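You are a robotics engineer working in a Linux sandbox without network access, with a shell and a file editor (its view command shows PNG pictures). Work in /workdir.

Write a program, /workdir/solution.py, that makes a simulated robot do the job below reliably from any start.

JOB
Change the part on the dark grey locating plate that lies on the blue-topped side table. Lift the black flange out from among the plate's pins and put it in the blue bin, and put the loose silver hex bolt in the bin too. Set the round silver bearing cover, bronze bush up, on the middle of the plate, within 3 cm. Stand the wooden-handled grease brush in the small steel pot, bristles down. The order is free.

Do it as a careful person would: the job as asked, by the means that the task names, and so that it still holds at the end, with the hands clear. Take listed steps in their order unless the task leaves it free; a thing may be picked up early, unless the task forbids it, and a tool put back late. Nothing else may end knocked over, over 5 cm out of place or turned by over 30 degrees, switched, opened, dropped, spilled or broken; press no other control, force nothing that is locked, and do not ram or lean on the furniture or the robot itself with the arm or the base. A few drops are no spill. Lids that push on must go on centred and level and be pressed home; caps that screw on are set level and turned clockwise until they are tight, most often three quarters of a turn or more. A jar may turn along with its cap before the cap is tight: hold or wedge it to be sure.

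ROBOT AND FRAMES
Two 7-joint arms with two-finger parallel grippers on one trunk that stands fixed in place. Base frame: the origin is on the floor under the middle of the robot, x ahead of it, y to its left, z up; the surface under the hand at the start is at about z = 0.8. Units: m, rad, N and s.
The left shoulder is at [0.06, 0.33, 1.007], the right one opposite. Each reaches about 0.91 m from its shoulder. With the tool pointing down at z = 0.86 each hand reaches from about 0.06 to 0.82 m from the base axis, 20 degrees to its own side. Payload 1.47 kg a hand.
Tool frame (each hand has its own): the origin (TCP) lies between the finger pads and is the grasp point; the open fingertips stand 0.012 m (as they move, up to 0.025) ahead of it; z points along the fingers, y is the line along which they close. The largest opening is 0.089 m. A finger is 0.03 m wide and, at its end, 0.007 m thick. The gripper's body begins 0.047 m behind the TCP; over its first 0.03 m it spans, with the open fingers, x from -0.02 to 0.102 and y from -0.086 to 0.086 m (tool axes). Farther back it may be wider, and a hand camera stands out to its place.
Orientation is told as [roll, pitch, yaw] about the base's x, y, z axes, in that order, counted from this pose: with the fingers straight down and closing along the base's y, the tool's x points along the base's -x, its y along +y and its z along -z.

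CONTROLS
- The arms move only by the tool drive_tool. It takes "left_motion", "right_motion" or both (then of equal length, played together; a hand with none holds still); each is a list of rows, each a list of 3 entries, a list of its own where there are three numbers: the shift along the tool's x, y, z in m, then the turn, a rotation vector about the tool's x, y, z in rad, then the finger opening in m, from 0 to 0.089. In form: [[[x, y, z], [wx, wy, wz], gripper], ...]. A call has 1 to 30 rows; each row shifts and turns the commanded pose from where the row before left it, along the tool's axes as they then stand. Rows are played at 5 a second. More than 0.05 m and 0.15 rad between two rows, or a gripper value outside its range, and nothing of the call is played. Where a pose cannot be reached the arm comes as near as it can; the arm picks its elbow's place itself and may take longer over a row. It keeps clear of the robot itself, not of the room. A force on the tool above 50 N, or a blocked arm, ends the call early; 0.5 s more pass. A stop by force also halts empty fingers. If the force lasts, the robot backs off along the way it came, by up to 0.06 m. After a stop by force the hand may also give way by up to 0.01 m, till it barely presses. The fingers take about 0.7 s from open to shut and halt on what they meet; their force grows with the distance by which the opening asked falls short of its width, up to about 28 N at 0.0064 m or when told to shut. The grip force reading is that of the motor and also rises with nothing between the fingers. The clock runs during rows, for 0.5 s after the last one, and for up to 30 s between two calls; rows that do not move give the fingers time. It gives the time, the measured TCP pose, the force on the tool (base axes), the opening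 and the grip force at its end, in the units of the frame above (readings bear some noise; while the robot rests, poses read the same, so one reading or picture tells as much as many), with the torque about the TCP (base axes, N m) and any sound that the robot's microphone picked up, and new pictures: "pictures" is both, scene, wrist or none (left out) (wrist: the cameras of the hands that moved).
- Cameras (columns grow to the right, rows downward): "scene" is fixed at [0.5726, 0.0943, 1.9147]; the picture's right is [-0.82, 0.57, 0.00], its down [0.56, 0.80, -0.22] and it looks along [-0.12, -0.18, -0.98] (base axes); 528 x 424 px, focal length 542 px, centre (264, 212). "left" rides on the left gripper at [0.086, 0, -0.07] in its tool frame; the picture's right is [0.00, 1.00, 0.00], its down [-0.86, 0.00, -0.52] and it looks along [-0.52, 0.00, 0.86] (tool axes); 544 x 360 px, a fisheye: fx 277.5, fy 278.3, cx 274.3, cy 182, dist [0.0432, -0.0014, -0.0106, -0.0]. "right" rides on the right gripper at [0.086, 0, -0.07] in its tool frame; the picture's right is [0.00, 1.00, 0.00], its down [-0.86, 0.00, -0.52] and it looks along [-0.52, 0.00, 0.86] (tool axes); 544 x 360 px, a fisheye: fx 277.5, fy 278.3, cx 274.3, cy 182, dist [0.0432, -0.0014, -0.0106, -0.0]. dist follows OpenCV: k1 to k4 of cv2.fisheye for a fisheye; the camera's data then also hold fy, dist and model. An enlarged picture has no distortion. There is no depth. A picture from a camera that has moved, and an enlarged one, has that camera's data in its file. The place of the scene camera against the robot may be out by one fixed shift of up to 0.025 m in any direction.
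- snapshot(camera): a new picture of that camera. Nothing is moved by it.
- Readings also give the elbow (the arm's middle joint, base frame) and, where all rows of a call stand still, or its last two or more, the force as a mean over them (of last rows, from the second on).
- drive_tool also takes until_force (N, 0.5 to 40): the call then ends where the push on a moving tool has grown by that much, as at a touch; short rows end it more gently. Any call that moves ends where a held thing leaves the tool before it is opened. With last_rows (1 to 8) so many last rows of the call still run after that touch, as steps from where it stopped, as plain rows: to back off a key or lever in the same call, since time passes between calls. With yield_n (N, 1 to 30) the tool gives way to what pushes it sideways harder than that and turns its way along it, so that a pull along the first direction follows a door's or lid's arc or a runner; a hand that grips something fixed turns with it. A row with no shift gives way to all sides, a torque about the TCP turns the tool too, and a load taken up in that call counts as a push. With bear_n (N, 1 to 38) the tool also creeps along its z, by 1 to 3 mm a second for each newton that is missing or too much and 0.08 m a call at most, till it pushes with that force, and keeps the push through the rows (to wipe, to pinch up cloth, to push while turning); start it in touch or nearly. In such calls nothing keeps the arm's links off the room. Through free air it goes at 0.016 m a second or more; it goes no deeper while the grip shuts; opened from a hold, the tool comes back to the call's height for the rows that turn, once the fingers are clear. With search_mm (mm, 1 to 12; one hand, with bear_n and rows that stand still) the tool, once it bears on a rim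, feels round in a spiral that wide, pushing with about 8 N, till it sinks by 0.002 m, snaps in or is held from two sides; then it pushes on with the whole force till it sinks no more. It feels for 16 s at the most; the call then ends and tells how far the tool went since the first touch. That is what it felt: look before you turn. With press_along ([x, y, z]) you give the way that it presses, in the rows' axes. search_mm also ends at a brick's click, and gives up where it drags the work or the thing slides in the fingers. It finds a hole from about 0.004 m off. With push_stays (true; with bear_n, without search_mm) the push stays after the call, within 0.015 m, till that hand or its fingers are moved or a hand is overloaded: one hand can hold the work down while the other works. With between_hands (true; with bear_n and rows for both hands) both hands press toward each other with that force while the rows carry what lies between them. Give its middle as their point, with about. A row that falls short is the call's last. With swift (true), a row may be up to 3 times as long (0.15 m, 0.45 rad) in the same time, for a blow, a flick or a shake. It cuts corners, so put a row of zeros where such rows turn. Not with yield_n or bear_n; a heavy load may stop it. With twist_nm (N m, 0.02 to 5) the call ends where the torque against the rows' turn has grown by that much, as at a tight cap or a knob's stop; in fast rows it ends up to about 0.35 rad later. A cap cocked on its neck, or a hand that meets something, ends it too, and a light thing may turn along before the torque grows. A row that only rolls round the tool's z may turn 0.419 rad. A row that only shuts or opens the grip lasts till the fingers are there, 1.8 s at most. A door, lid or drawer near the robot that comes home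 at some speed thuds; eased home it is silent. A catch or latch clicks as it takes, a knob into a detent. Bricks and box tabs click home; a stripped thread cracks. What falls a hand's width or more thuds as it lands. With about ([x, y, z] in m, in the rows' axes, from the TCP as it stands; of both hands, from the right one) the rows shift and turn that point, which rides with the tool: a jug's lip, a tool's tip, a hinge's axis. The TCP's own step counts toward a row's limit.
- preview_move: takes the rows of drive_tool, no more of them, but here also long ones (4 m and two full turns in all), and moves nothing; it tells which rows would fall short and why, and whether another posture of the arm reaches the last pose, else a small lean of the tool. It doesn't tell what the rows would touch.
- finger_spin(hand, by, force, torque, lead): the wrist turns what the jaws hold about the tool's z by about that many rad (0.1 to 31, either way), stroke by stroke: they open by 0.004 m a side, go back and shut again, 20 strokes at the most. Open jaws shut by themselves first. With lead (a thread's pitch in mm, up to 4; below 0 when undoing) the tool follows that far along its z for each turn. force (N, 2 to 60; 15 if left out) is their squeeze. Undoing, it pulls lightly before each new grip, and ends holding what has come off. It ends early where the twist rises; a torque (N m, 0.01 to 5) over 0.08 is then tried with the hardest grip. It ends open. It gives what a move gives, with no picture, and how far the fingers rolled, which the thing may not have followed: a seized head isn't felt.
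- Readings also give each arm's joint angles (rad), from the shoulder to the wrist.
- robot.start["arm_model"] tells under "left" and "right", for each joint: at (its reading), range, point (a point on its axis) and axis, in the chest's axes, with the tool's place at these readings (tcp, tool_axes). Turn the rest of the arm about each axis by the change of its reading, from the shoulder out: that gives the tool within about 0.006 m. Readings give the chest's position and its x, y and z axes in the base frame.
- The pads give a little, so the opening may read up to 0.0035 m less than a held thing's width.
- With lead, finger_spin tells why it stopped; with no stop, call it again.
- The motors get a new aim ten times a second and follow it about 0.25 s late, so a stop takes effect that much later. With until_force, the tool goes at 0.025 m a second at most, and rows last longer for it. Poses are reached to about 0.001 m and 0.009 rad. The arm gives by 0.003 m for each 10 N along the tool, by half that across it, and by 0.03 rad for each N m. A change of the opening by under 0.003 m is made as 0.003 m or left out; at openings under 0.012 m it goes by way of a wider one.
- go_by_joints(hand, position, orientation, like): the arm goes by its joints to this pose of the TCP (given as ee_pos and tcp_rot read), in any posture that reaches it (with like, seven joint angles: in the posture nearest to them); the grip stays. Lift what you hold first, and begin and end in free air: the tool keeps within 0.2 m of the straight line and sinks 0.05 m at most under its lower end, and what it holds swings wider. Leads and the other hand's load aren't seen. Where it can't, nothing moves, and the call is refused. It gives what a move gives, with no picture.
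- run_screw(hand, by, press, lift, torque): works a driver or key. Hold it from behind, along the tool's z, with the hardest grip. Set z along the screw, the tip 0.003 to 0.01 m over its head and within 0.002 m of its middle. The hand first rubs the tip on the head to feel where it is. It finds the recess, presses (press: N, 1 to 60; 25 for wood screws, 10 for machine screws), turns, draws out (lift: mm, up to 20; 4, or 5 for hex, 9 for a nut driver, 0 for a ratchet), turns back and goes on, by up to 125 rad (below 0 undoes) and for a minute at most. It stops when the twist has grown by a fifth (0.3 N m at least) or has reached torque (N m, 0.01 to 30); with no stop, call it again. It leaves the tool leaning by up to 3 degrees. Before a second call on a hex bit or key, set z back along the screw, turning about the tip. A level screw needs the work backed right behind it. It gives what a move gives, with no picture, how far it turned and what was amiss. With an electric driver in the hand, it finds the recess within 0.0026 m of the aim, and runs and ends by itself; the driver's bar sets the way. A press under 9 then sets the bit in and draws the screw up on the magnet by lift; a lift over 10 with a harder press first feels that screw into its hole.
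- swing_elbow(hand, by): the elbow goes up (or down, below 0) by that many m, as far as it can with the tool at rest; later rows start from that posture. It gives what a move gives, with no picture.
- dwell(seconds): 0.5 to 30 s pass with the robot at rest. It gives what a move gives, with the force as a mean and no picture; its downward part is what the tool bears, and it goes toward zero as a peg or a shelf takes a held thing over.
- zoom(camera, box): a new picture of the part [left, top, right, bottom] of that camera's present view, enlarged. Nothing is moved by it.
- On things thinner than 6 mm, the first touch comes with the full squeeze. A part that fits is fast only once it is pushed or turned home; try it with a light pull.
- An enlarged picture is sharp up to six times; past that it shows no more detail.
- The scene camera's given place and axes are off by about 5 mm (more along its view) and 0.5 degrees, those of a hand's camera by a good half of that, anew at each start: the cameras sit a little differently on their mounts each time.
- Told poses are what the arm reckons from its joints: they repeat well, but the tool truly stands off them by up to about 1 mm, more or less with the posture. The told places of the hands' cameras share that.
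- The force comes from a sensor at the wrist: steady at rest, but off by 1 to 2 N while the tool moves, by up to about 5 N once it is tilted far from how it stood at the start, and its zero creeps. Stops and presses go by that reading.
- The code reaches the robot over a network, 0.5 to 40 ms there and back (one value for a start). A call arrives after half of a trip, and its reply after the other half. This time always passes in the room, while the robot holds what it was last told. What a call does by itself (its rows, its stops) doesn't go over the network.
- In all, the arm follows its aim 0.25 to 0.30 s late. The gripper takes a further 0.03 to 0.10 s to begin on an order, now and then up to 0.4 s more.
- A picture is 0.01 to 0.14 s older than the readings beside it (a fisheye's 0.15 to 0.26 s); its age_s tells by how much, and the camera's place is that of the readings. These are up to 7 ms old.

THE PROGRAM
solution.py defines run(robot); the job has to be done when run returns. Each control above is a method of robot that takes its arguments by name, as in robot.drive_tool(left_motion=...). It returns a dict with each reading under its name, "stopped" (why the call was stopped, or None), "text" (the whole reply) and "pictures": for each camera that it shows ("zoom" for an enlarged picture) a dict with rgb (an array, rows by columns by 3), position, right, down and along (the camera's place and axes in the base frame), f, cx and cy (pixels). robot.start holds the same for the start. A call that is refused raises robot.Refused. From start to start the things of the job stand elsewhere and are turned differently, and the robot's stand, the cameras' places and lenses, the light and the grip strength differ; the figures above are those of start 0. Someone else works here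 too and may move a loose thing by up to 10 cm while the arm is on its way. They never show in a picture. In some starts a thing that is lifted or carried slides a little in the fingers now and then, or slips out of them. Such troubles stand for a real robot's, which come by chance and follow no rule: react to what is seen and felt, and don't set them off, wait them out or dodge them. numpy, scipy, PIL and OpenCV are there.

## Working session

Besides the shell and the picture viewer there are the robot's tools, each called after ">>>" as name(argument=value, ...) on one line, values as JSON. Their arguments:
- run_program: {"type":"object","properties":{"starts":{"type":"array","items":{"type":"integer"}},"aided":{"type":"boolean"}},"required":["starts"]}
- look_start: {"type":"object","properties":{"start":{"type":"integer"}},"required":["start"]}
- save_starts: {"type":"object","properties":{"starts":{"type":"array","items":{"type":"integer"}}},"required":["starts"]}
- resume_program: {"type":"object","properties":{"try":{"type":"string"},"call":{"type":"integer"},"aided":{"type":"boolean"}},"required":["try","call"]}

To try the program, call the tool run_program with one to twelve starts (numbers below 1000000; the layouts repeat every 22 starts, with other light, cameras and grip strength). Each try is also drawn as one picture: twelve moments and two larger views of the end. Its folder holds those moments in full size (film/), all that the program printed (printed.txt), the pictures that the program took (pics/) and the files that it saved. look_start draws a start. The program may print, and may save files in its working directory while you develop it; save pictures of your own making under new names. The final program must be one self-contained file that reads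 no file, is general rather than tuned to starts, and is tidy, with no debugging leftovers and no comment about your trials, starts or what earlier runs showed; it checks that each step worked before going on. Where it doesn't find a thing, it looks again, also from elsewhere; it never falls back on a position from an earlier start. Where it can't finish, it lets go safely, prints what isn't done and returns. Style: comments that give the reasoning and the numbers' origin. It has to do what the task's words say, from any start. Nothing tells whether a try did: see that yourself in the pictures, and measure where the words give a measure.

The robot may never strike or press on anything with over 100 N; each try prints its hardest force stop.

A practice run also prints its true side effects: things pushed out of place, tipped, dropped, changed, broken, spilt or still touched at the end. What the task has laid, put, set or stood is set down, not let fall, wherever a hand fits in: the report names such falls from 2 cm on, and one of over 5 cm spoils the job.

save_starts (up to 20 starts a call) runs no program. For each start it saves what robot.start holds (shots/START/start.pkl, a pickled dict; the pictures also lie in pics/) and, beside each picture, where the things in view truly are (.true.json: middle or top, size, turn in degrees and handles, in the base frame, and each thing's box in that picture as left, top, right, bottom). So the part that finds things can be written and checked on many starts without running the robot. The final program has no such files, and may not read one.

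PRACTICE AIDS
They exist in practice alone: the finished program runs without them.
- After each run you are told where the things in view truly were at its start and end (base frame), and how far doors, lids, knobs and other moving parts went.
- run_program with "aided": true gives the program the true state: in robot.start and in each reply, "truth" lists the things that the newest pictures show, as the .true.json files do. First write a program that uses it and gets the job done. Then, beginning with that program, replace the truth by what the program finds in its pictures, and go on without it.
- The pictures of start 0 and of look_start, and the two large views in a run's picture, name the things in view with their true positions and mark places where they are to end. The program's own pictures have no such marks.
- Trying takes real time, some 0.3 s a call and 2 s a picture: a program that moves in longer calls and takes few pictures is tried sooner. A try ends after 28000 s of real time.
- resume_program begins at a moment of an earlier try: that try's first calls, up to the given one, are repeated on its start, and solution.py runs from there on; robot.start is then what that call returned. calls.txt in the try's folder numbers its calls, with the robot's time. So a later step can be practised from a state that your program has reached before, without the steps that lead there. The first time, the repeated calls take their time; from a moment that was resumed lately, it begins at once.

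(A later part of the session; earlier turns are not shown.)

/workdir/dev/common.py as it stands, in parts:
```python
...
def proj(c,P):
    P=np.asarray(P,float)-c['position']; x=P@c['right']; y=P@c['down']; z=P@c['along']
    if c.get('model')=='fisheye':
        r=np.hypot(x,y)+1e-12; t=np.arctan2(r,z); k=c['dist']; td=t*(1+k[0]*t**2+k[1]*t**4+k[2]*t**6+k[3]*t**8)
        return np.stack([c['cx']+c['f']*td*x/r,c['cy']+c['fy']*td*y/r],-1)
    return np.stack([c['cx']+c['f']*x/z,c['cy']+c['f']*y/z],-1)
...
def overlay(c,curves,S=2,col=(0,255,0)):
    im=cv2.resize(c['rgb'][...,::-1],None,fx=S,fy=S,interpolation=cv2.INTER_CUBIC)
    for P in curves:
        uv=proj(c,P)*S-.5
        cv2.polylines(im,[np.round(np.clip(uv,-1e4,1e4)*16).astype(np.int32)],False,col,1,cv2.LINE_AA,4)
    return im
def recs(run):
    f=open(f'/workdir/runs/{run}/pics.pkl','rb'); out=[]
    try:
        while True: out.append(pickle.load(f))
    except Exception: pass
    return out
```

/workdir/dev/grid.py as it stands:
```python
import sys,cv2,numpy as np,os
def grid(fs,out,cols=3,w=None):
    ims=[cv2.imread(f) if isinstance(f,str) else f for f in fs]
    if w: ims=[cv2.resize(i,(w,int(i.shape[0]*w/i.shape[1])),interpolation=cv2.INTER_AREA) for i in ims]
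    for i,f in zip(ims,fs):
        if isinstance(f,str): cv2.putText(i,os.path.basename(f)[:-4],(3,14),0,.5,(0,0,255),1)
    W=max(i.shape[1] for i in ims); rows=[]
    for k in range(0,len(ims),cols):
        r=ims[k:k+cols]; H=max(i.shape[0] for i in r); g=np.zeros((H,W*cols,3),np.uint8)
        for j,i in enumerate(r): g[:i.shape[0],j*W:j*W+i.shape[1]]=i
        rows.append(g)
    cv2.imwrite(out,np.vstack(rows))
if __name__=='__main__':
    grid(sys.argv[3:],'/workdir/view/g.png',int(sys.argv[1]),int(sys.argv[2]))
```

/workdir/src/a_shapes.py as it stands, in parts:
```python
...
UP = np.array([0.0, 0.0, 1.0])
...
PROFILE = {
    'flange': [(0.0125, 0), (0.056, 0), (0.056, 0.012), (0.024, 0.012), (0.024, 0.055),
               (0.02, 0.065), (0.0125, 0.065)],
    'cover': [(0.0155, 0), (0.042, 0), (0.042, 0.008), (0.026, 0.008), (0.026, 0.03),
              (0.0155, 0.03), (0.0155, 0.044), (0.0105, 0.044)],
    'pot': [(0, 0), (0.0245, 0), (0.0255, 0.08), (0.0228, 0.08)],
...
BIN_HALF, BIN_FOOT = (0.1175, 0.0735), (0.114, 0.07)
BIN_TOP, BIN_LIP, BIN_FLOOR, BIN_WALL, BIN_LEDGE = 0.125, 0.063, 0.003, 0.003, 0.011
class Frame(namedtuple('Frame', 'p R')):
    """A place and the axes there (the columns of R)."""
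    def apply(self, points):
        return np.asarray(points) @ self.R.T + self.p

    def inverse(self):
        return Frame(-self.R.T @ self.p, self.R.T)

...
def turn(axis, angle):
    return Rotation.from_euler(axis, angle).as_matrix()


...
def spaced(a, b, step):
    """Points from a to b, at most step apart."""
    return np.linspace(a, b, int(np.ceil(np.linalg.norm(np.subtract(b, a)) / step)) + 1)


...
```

View /workdir/view/g.png

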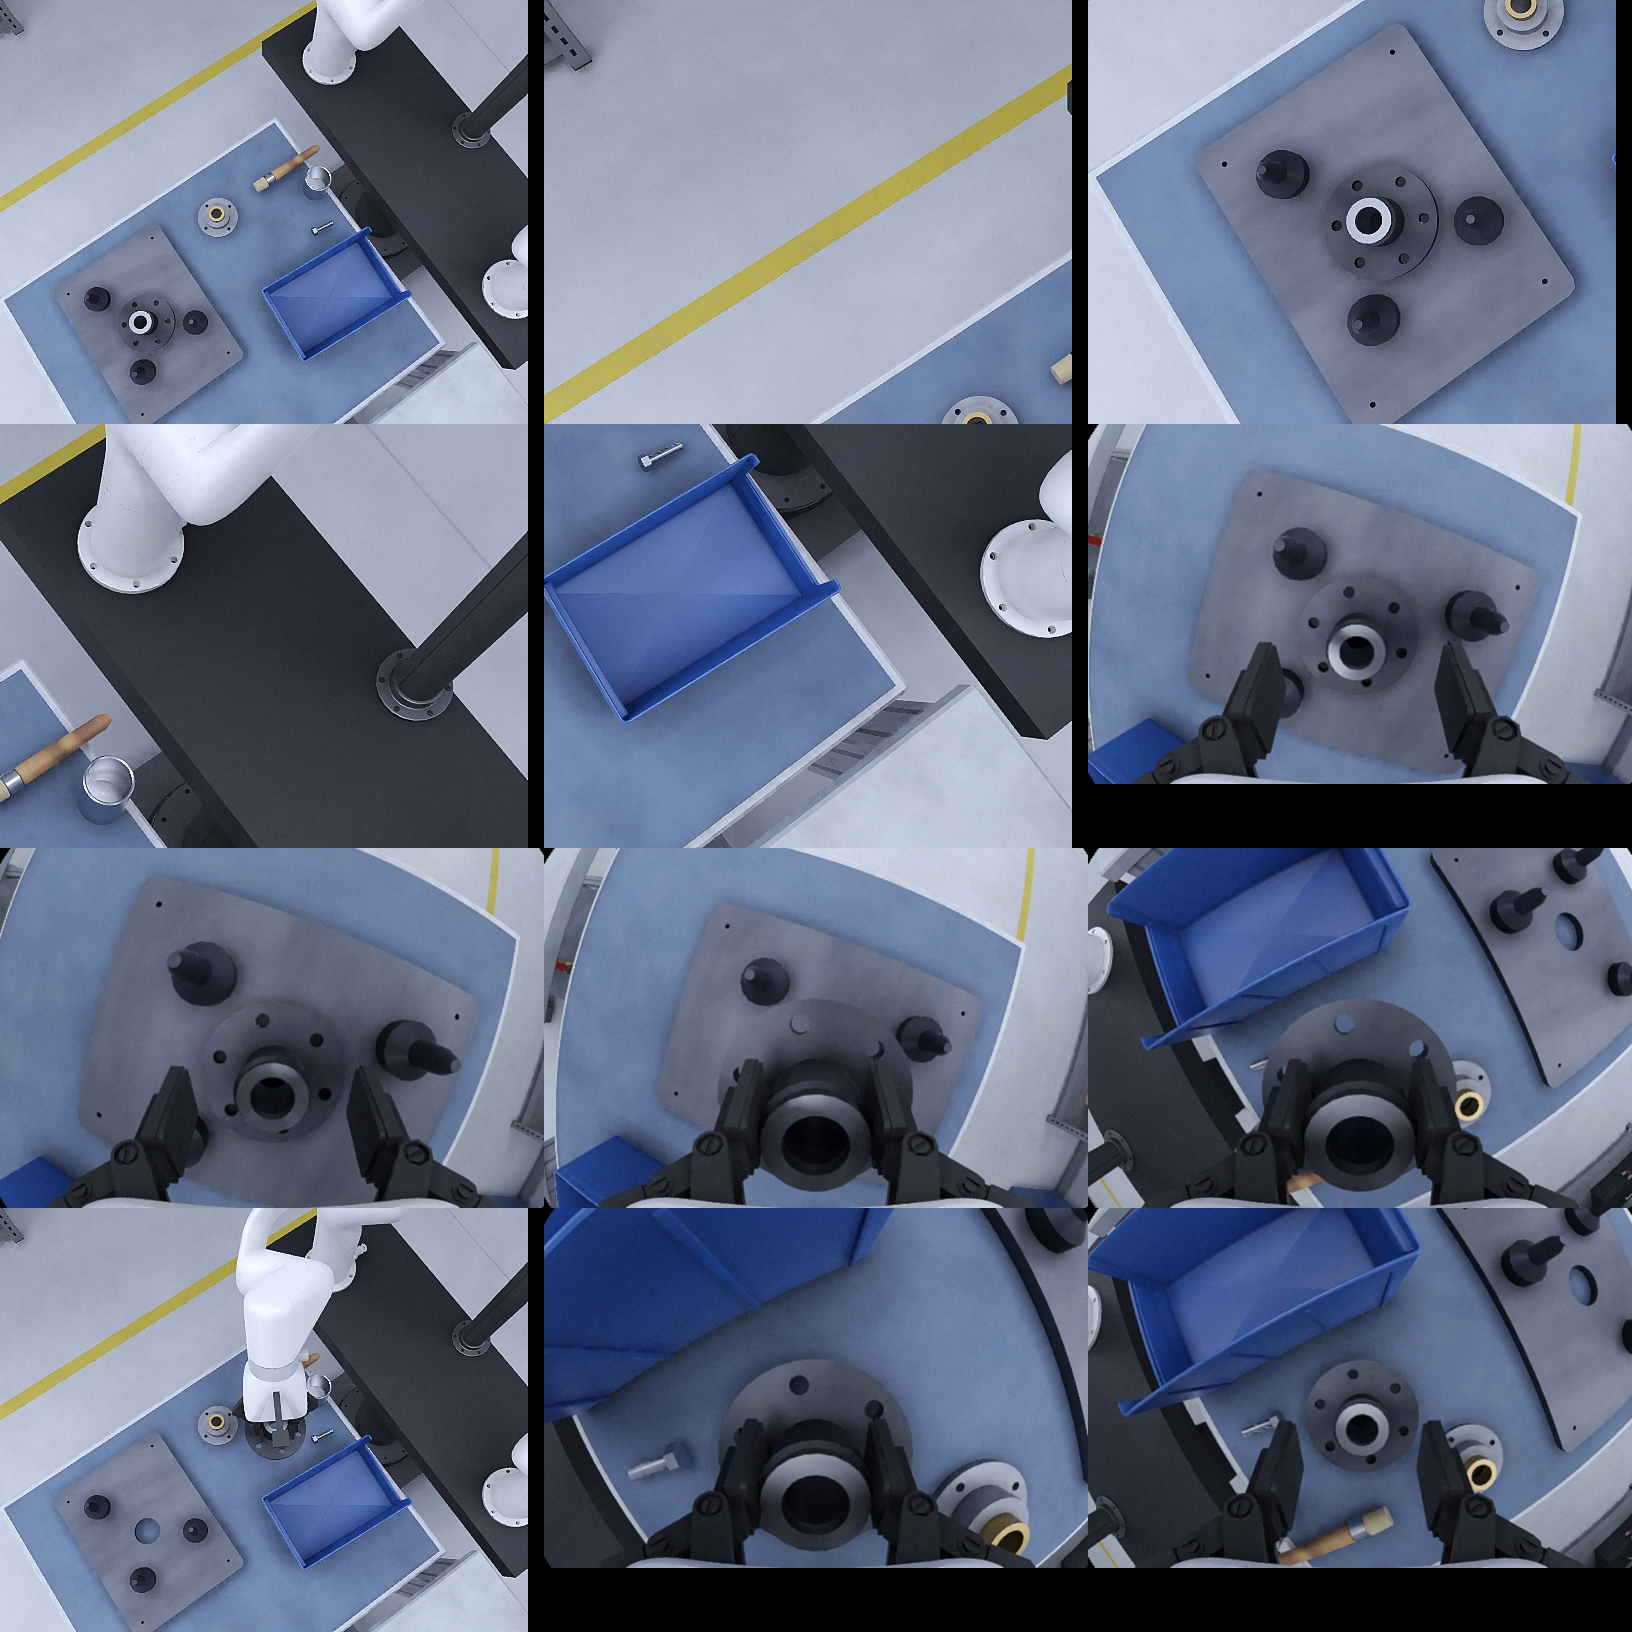

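```bash
cd /workdir && python -c "
import sys; sys.path.insert(0,'dev')
from common import *
from grid import grid
R=recs('006_start3')
H=[r for r in R if r['cam'] in('left','right')]
print(len(H))
grid([r['pic']['rgb'][...,::-1].copy() for r in H[-20:]],'view/g.png',4,420)
grid([f'shots/{s}/pics/000_scene.png' for s in range(20,40)],'view/g2.png',5,350)
"
```

```text
36
```

View /workdir/view/g.png

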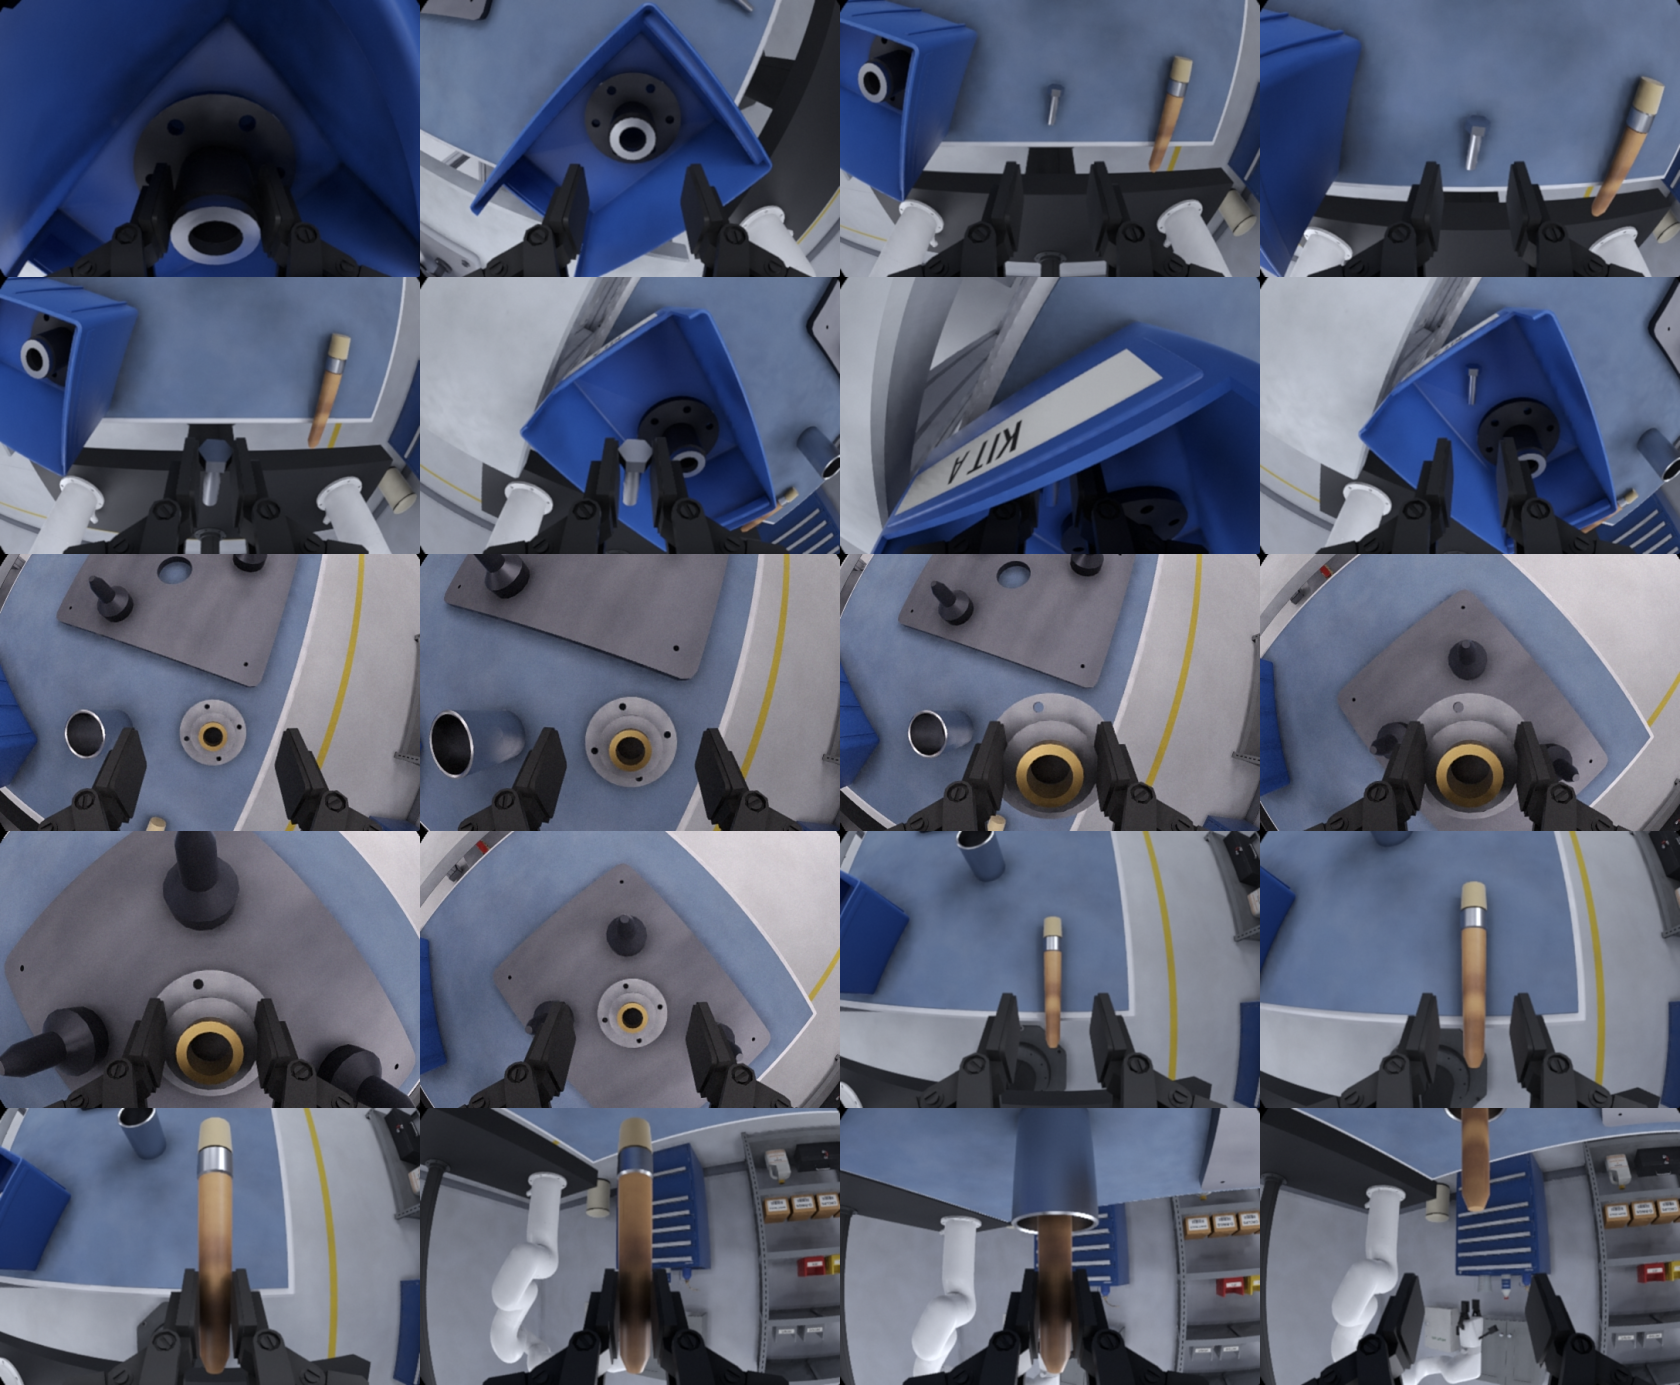

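View /workdir/view/g2.png

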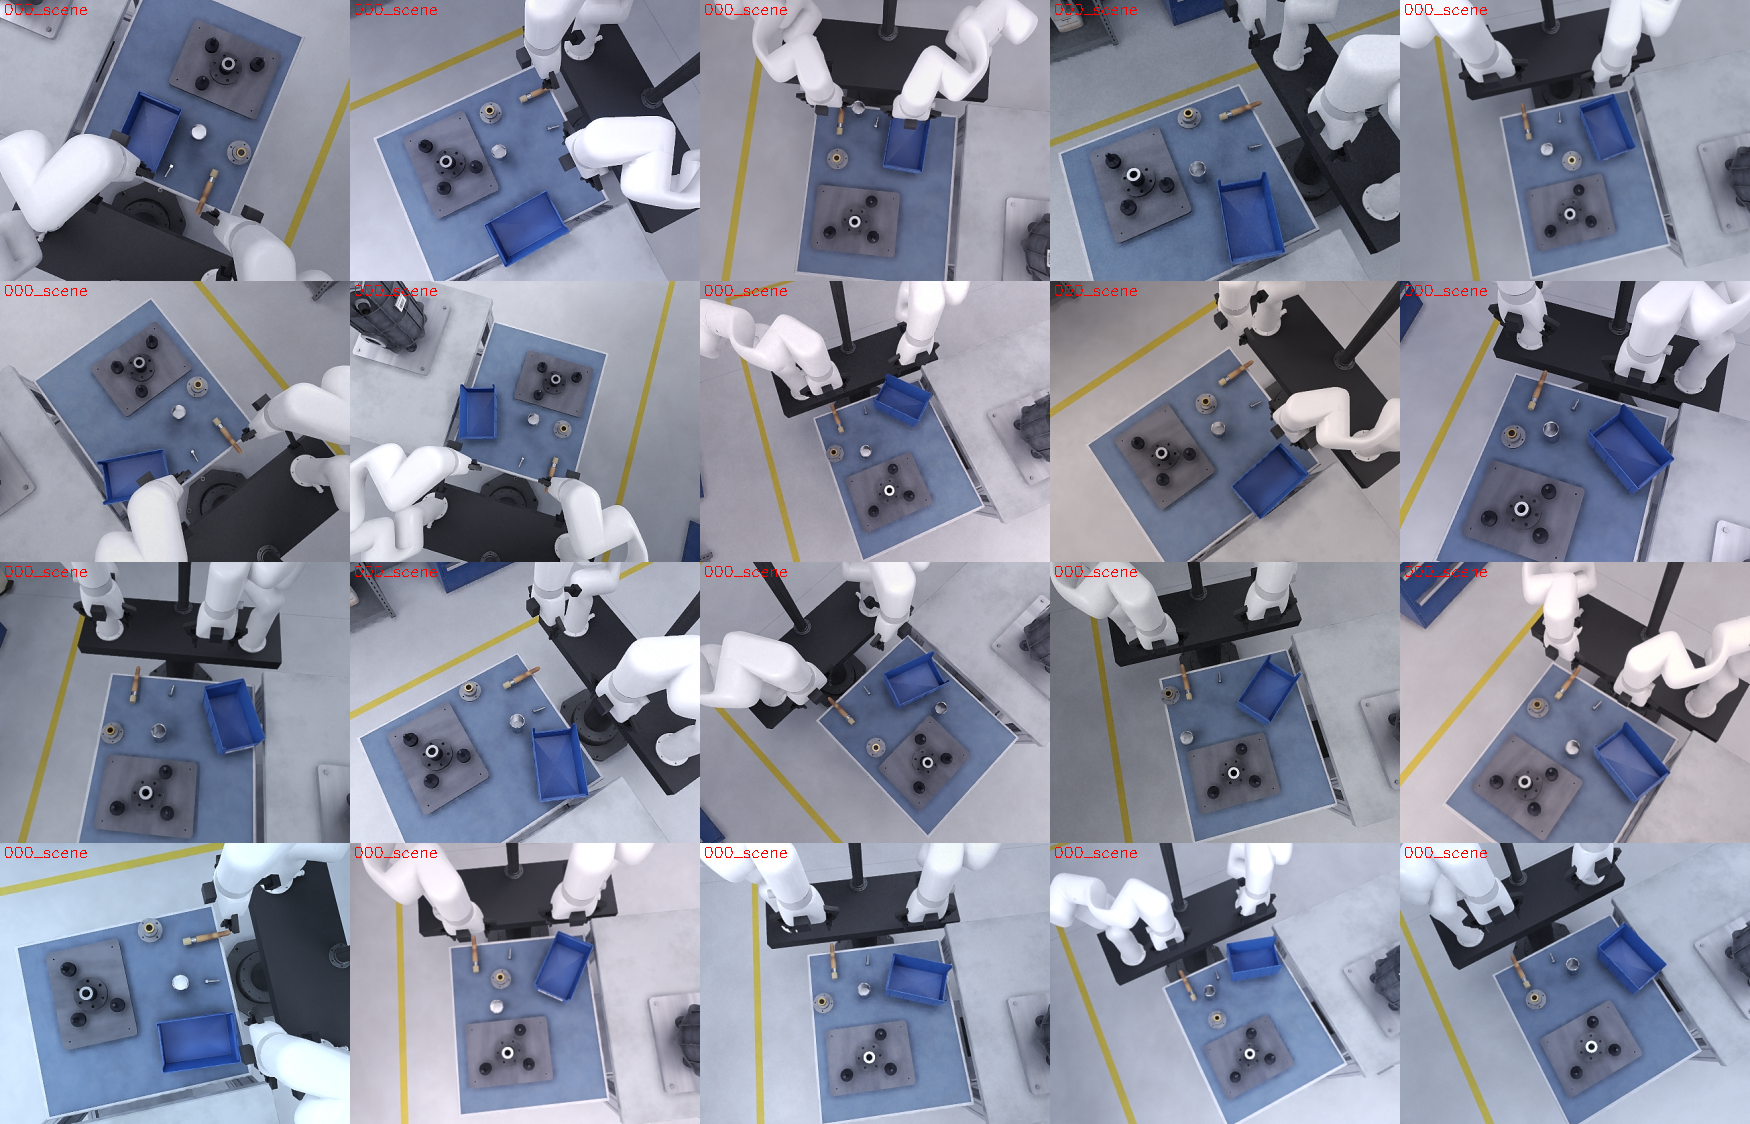

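```bash
cd /workdir && cat > dev/data.py <<'E'
import sys,glob,os; sys.path.insert(0,'/workdir/dev')
from common import *
from grid import grid
def src(*names):
    g={}
    for n in names: exec(compile(open(f'/workdir/src/{n}.py').read(),n,'exec'),g)
    return g
S=src('a_shapes'); globals().update({k:v for k,v in S.items() if not k.startswith('__')})
NAMES={'dark drive flange':'flange','parts bin':'bin','hex bolt':'bolt','bearing cover':'cover','dark locating plate':'plate','grease brush':'brush','brush pot':'pot'}
def from_truth(tr):
    T={}
    for t in tr:
        if t['name'] not in NAMES or 'centre' not in t: continue
        n=NAMES[t['name']]; c=np.array(t['centre']); yaw=np.radians(t['yaw']+90)
        if n in('plate','bin'): T[n]=Frame(np.array([c[0],c[1],.8]),turn('z',yaw))
        elif n in ('brush','bolt'):
            R=turn('z',yaw)@turn('y',-np.pi/2); T[n]=Frame(c-R[:,2]*PROFILE[n][-1][1]/2,R)
        else: T[n]=Frame(c-UP*PROFILE[n][-1][1]/2,np.eye(3))
    return T
RUNS=sorted(os.path.basename(p) for p in glob.glob('/workdir/runs/006*'))
E
python - <<'E'
import sys; sys.path.insert(0,'/workdir/dev')
from data import *
for run in RUNS[:3]:
    R=recs(run); print(run)
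    out={}
    for i,r in enumerate(R):
        T=from_truth(r['truth'].values()); p=r['pic']; im=p['rgb'].astype(float)+8
        P=np.mgrid[-.42:.15:.01,-.18:.36:.01].reshape(2,-1).T; P=T['plate'].apply(np.c_[P,np.zeros(len(P))])
        uv=proj(p,P).astype(int); ok=(uv>=0).all(1)&(uv<im.shape[1::-1]).all(1)
        c=im[uv[ok,1],uv[ok,0]]; b=np.log(c[:,2]/c[:,0]); 
        m=(b>.26)&(b<.55)&(c[:,1]>60)
        if m.sum()>300: out.setdefault(r['cam'],[]).append('%d/%.2f/%.2f'%(np.median(c[m,1]),np.median(b[m]),np.median(np.log(c[m,1]**2/c[m,0]/c[m,2]))))
    for k,v in out.items(): print('  ',k,' '.join(v[:14]))
E
```

```text
006_start0
   scene 135/0.43/-0.07 131/0.44/-0.08 132/0.43/-0.08 129/0.44/-0.08 133/0.43/-0.08 133/0.43/-0.08 133/0.43/-0.08 133/0.43/-0.08 133/0.43/-0.08 133/0.43/-0.08 128/0.44/-0.08 135/0.43/-0.07 130/0.44/-0.08 134/0.43/-0.07
   zoom 136/0.42/-0.07 129/0.44/-0.08 137/0.42/-0.07 129/0.44/-0.08
   right 139/0.39/-0.05 129/0.41/-0.06 133/0.41/-0.06 124/0.42/-0.08 121/0.42/-0.08 108/0.43/-0.08 106/0.43/-0.08 113/0.43/-0.08 110/0.43/-0.08 118/0.43/-0.08 127/0.42/-0.08 119/0.41/-0.08 124/0.41/-0.07 116/0.43/-0.08
   left 128/0.36/-0.08 115/0.37/-0.08 127/0.37/-0.08 141/0.33/-0.06 138/0.34/-0.07 140/0.33/-0.06
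006_start11
   scene 156/0.41/-0.04 156/0.41/-0.04 144/0.43/-0.05 155/0.41/-0.04 136/0.44/-0.06 156/0.41/-0.04 127/0.46/-0.07 156/0.41/-0.04 128/0.46/-0.07 156/0.41/-0.04 156/0.41/-0.04 146/0.43/-0.05 157/0.41/-0.04 149/0.42/-0.04
   zoom 157/0.39/-0.04 156/0.42/-0.04 156/0.40/-0.04 154/0.42/-0.04
   right 145/0.37/-0.05 155/0.37/-0.05 142/0.39/-0.06 122/0.40/-0.07 147/0.39/-0.06 139/0.39/-0.05 135/0.39/-0.06 130/0.40/-0.08 135/0.39/-0.06 147/0.37/-0.05 136/0.37/-0.05 144/0.39/-0.05 144/0.39/-0.05 148/0.39/-0.05
   left 124/0.41/-0.07 121/0.41/-0.07 116/0.40/-0.06 123/0.40/-0.07 114/0.42/-0.08 121/0.40/-0.07 113/0.40/-0.07 135/0.41/-0.08 124/0.40/-0.07 123/0.39/-0.07 118/0.41/-0.07 119/0.39/-0.07 132/0.40/-0.07 116/0.41/-0.07
006_start14
   scene 129/0.38/-0.13 122/0.39/-0.14 127/0.38/-0.14 127/0.38/-0.14 126/0.38/-0.14 127/0.38/-0.14 122/0.39/-0.14 128/0.38/-0.13 120/0.39/-0.14 128/0.38/-0.13
   zoom 129/0.38/-0.13 122/0.40/-0.15 128/0.38/-0.13 122/0.40/-0.15
   right 133/0.42/-0.10 119/0.42/-0.11 125/0.42/-0.10 132/0.41/-0.09 129/0.41/-0.09 125/0.43/-0.11 116/0.43/-0.11 123/0.43/-0.11 122/0.42/-0.10 121/0.42/-0.10
   left 95/0.44/-0.12 102/0.44/-0.12 105/0.44/-0.12 96/0.44/-0.12 96/0.45/-0.12 108/0.44/-0.12 110/0.42/-0.10 112/0.42/-0.10 114/0.43/-0.11 111/0.43/-0.11 105/0.43/-0.11 113/0.35/-0.12 121/0.38/-0.08
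```

```bash
cd /workdir && cat > dev/o_bin.py <<'E'
import sys; sys.path.insert(0,'/workdir/dev')
from data import *
x,y=BIN_HALF; fx,fy=BIN_FOOT
L=[[(-x,y,BIN_LIP),(-x,y,BIN_TOP),(x,y,BIN_TOP),(x,-y,BIN_TOP),(-x,-y,BIN_TOP),(-x,-y,BIN_LIP),(-x,y,BIN_LIP)],[(-fx,fy,0),(fx,fy,0),(fx,-fy,0),(-fx,-fy,0),(-fx,fy,0)]]
ims=[]
for run in RUNS:
    R=recs(run); best=[]
    for i,r in enumerate(R):
        if r['cam'] not in('left','right') or 'parts bin' not in r['fresh']: continue
        T=from_truth(r['truth'].values()); p=r['pic']
        uv=proj(p,T['bin'].apply(L[0])); ok=((uv>10)&(uv<[534,300])).all(1).sum()
        best.append((ok-2*T['bin'].inverse().apply(p['position'])[0],i))
    i=max(best)[1]; r=R[i]; T=from_truth(r['truth'].values())
    C=[T['bin'].apply(np.vstack([spaced(a,b,.005) for a,b in zip(l,l[1:])])) for l in L]
    ims.append(overlay(r['pic'],C,1.5))
grid(ims[:8],'view/g.png',2)
E
python dev/o_bin.py
```

```text
(no output)
```

View /workdir/view/g.png

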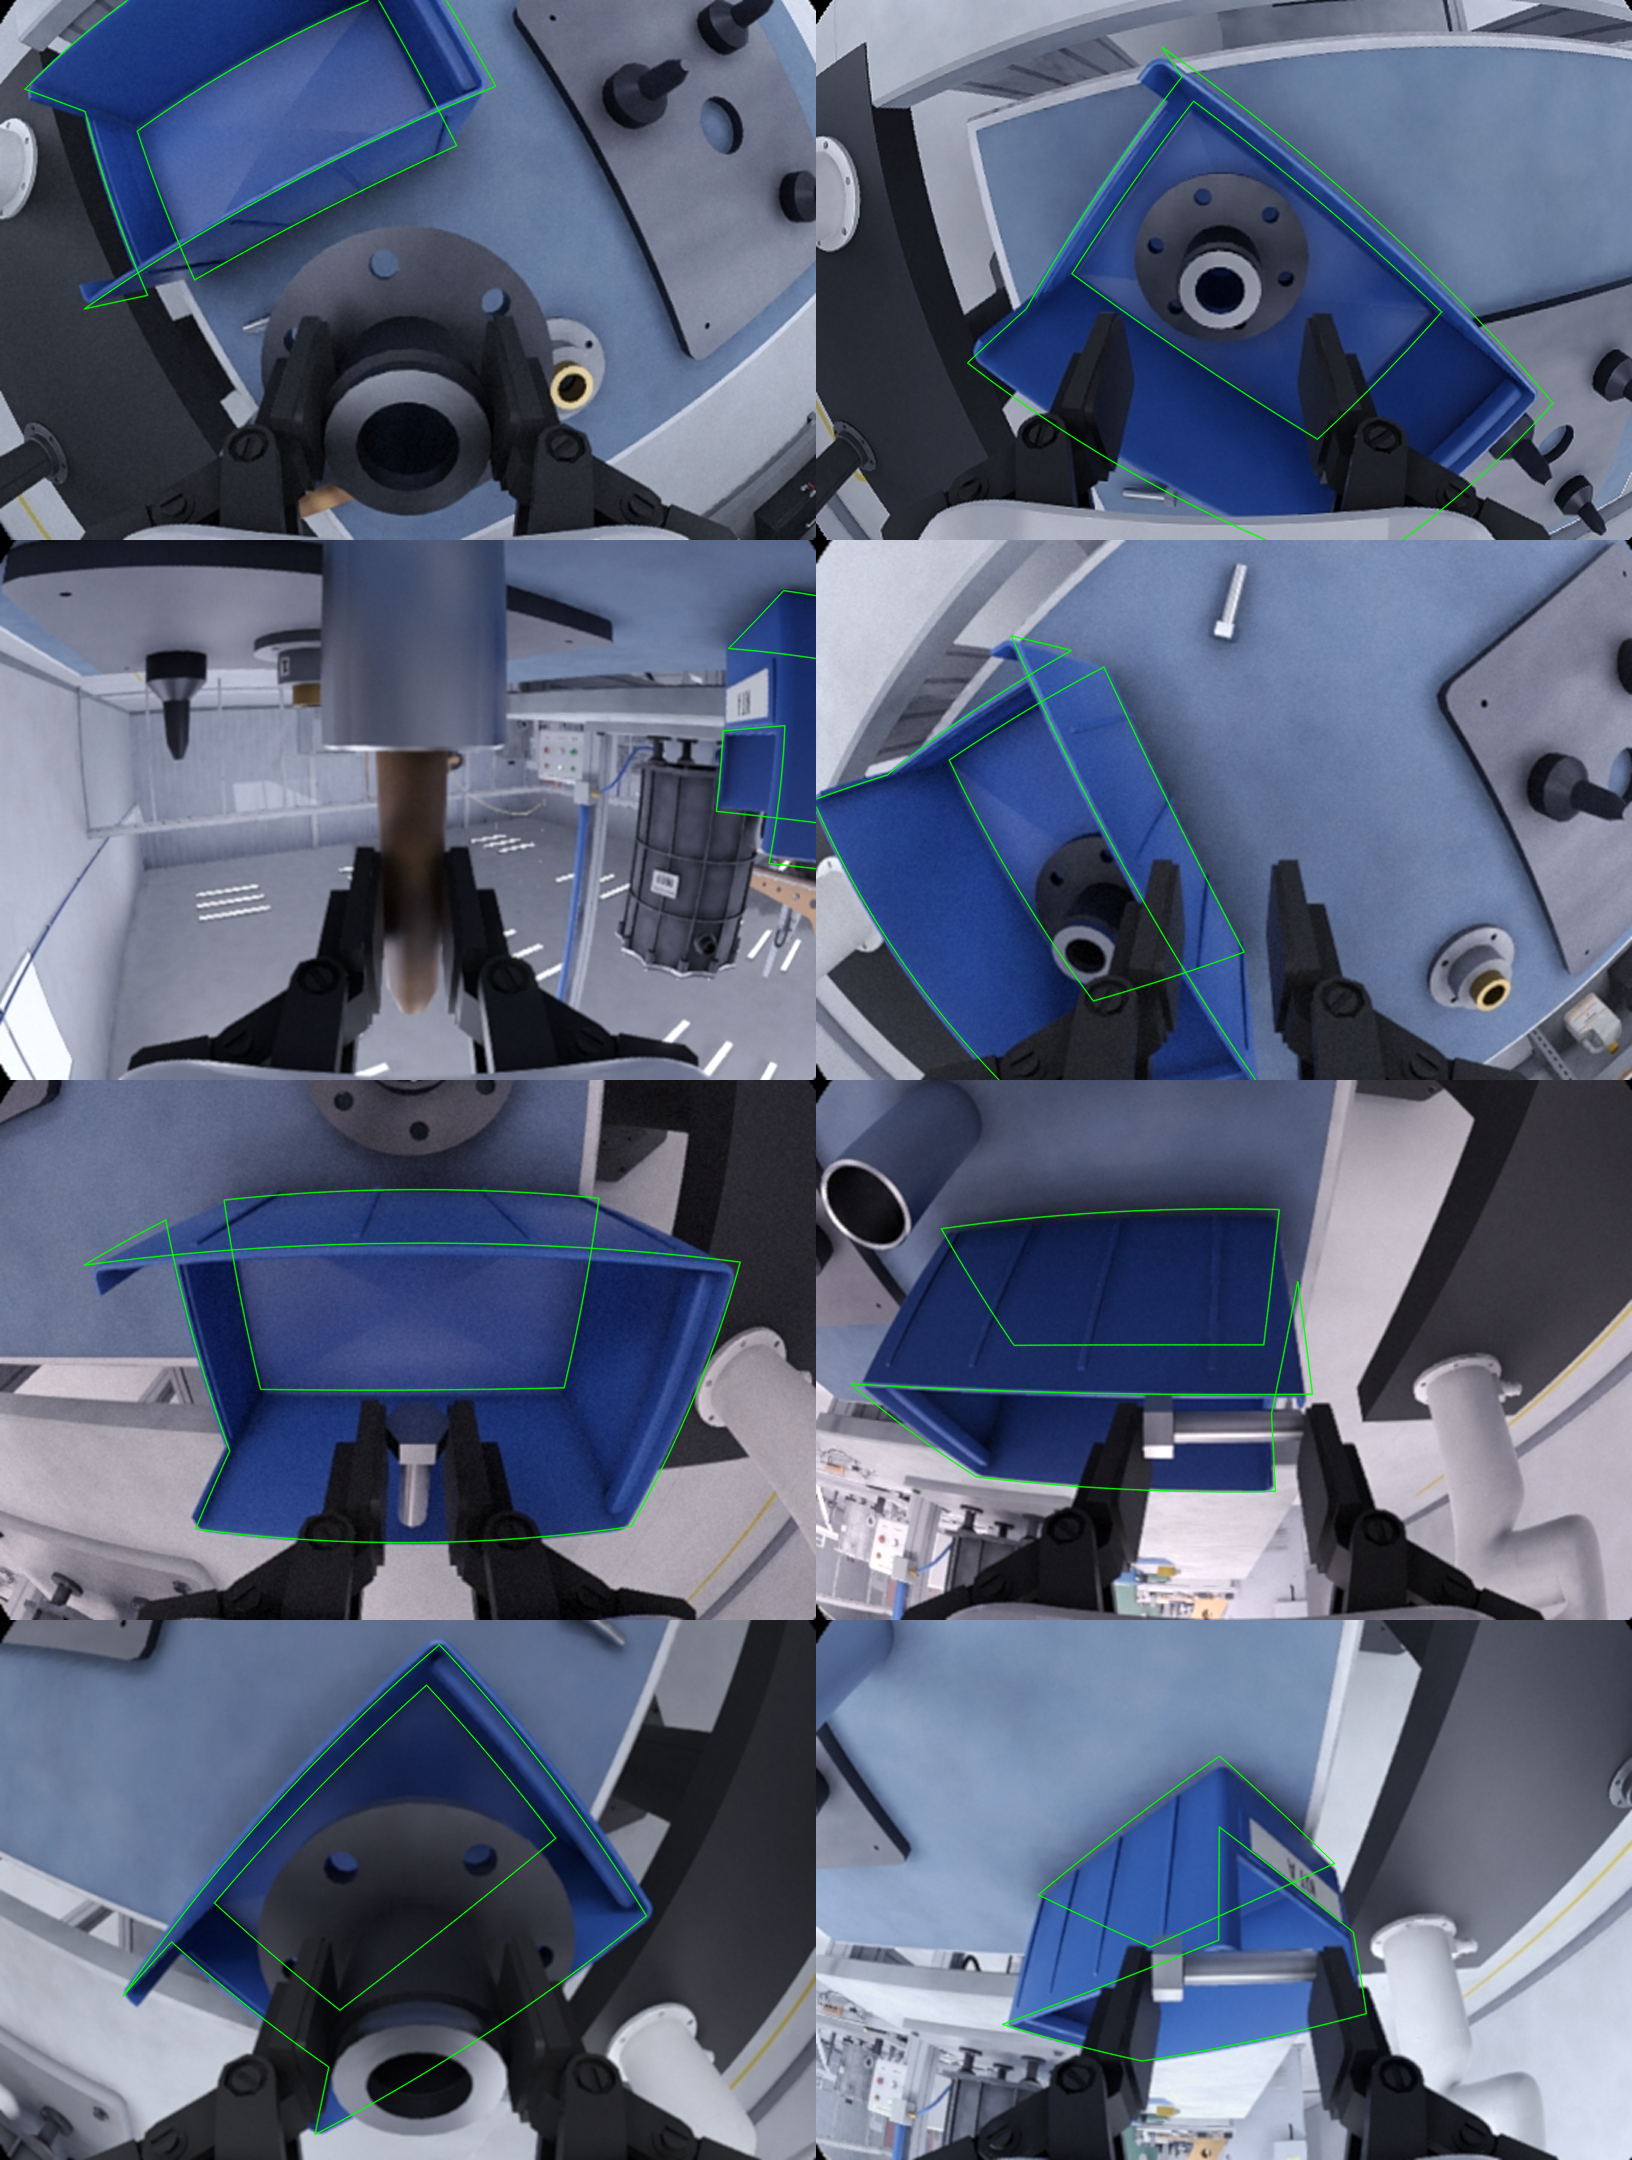

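```bash
cd /workdir && cat > dev/crops.py <<'E'
import sys; sys.path.insert(0,'/workdir/dev')
from data import *
def crop(p,c,rad,S=130):
    uv=proj(p,c); d=np.linalg.norm(c-p['position']); r=rad*p['f']/d
    if not((uv>r*.5).all() and (uv<np.array(p['rgb'].shape[1::-1])-r*.5).all()): return None
    k=S/2/r; M=np.array([[k,0,S/2-k*uv[0]],[0,k,S/2-k*uv[1]]])
    return cv2.warpAffine(p['rgb'][...,::-1],M,(S,S),flags=cv2.INTER_CUBIC)
if __name__=='__main__':
    ims=[]; inv={v:k for k,v in NAMES.items()}
    for name,rad in (('bolt',.04),('pot',.07),('flange',.08)):
        for cams in (('zoom',),('left','right')):
            got=[]
            for run in RUNS:
                for r in recs(run):
                    if r['cam'] in cams and inv[name] in r['fresh']+([inv[name]] if r['cam']=='zoom' else []) and not(r['held'] and r['held'][1]==name):
                        c=crop(r['pic'],np.array(r['truth'][name]['centre']),rad)
                        if c is not None: got.append(c)
            ims+=[got[int(i)] for i in np.linspace(0,len(got)-1,24)]
    grid(ims,'view/g.png',12)
E
python dev/crops.py
```

```text
(no output)
```

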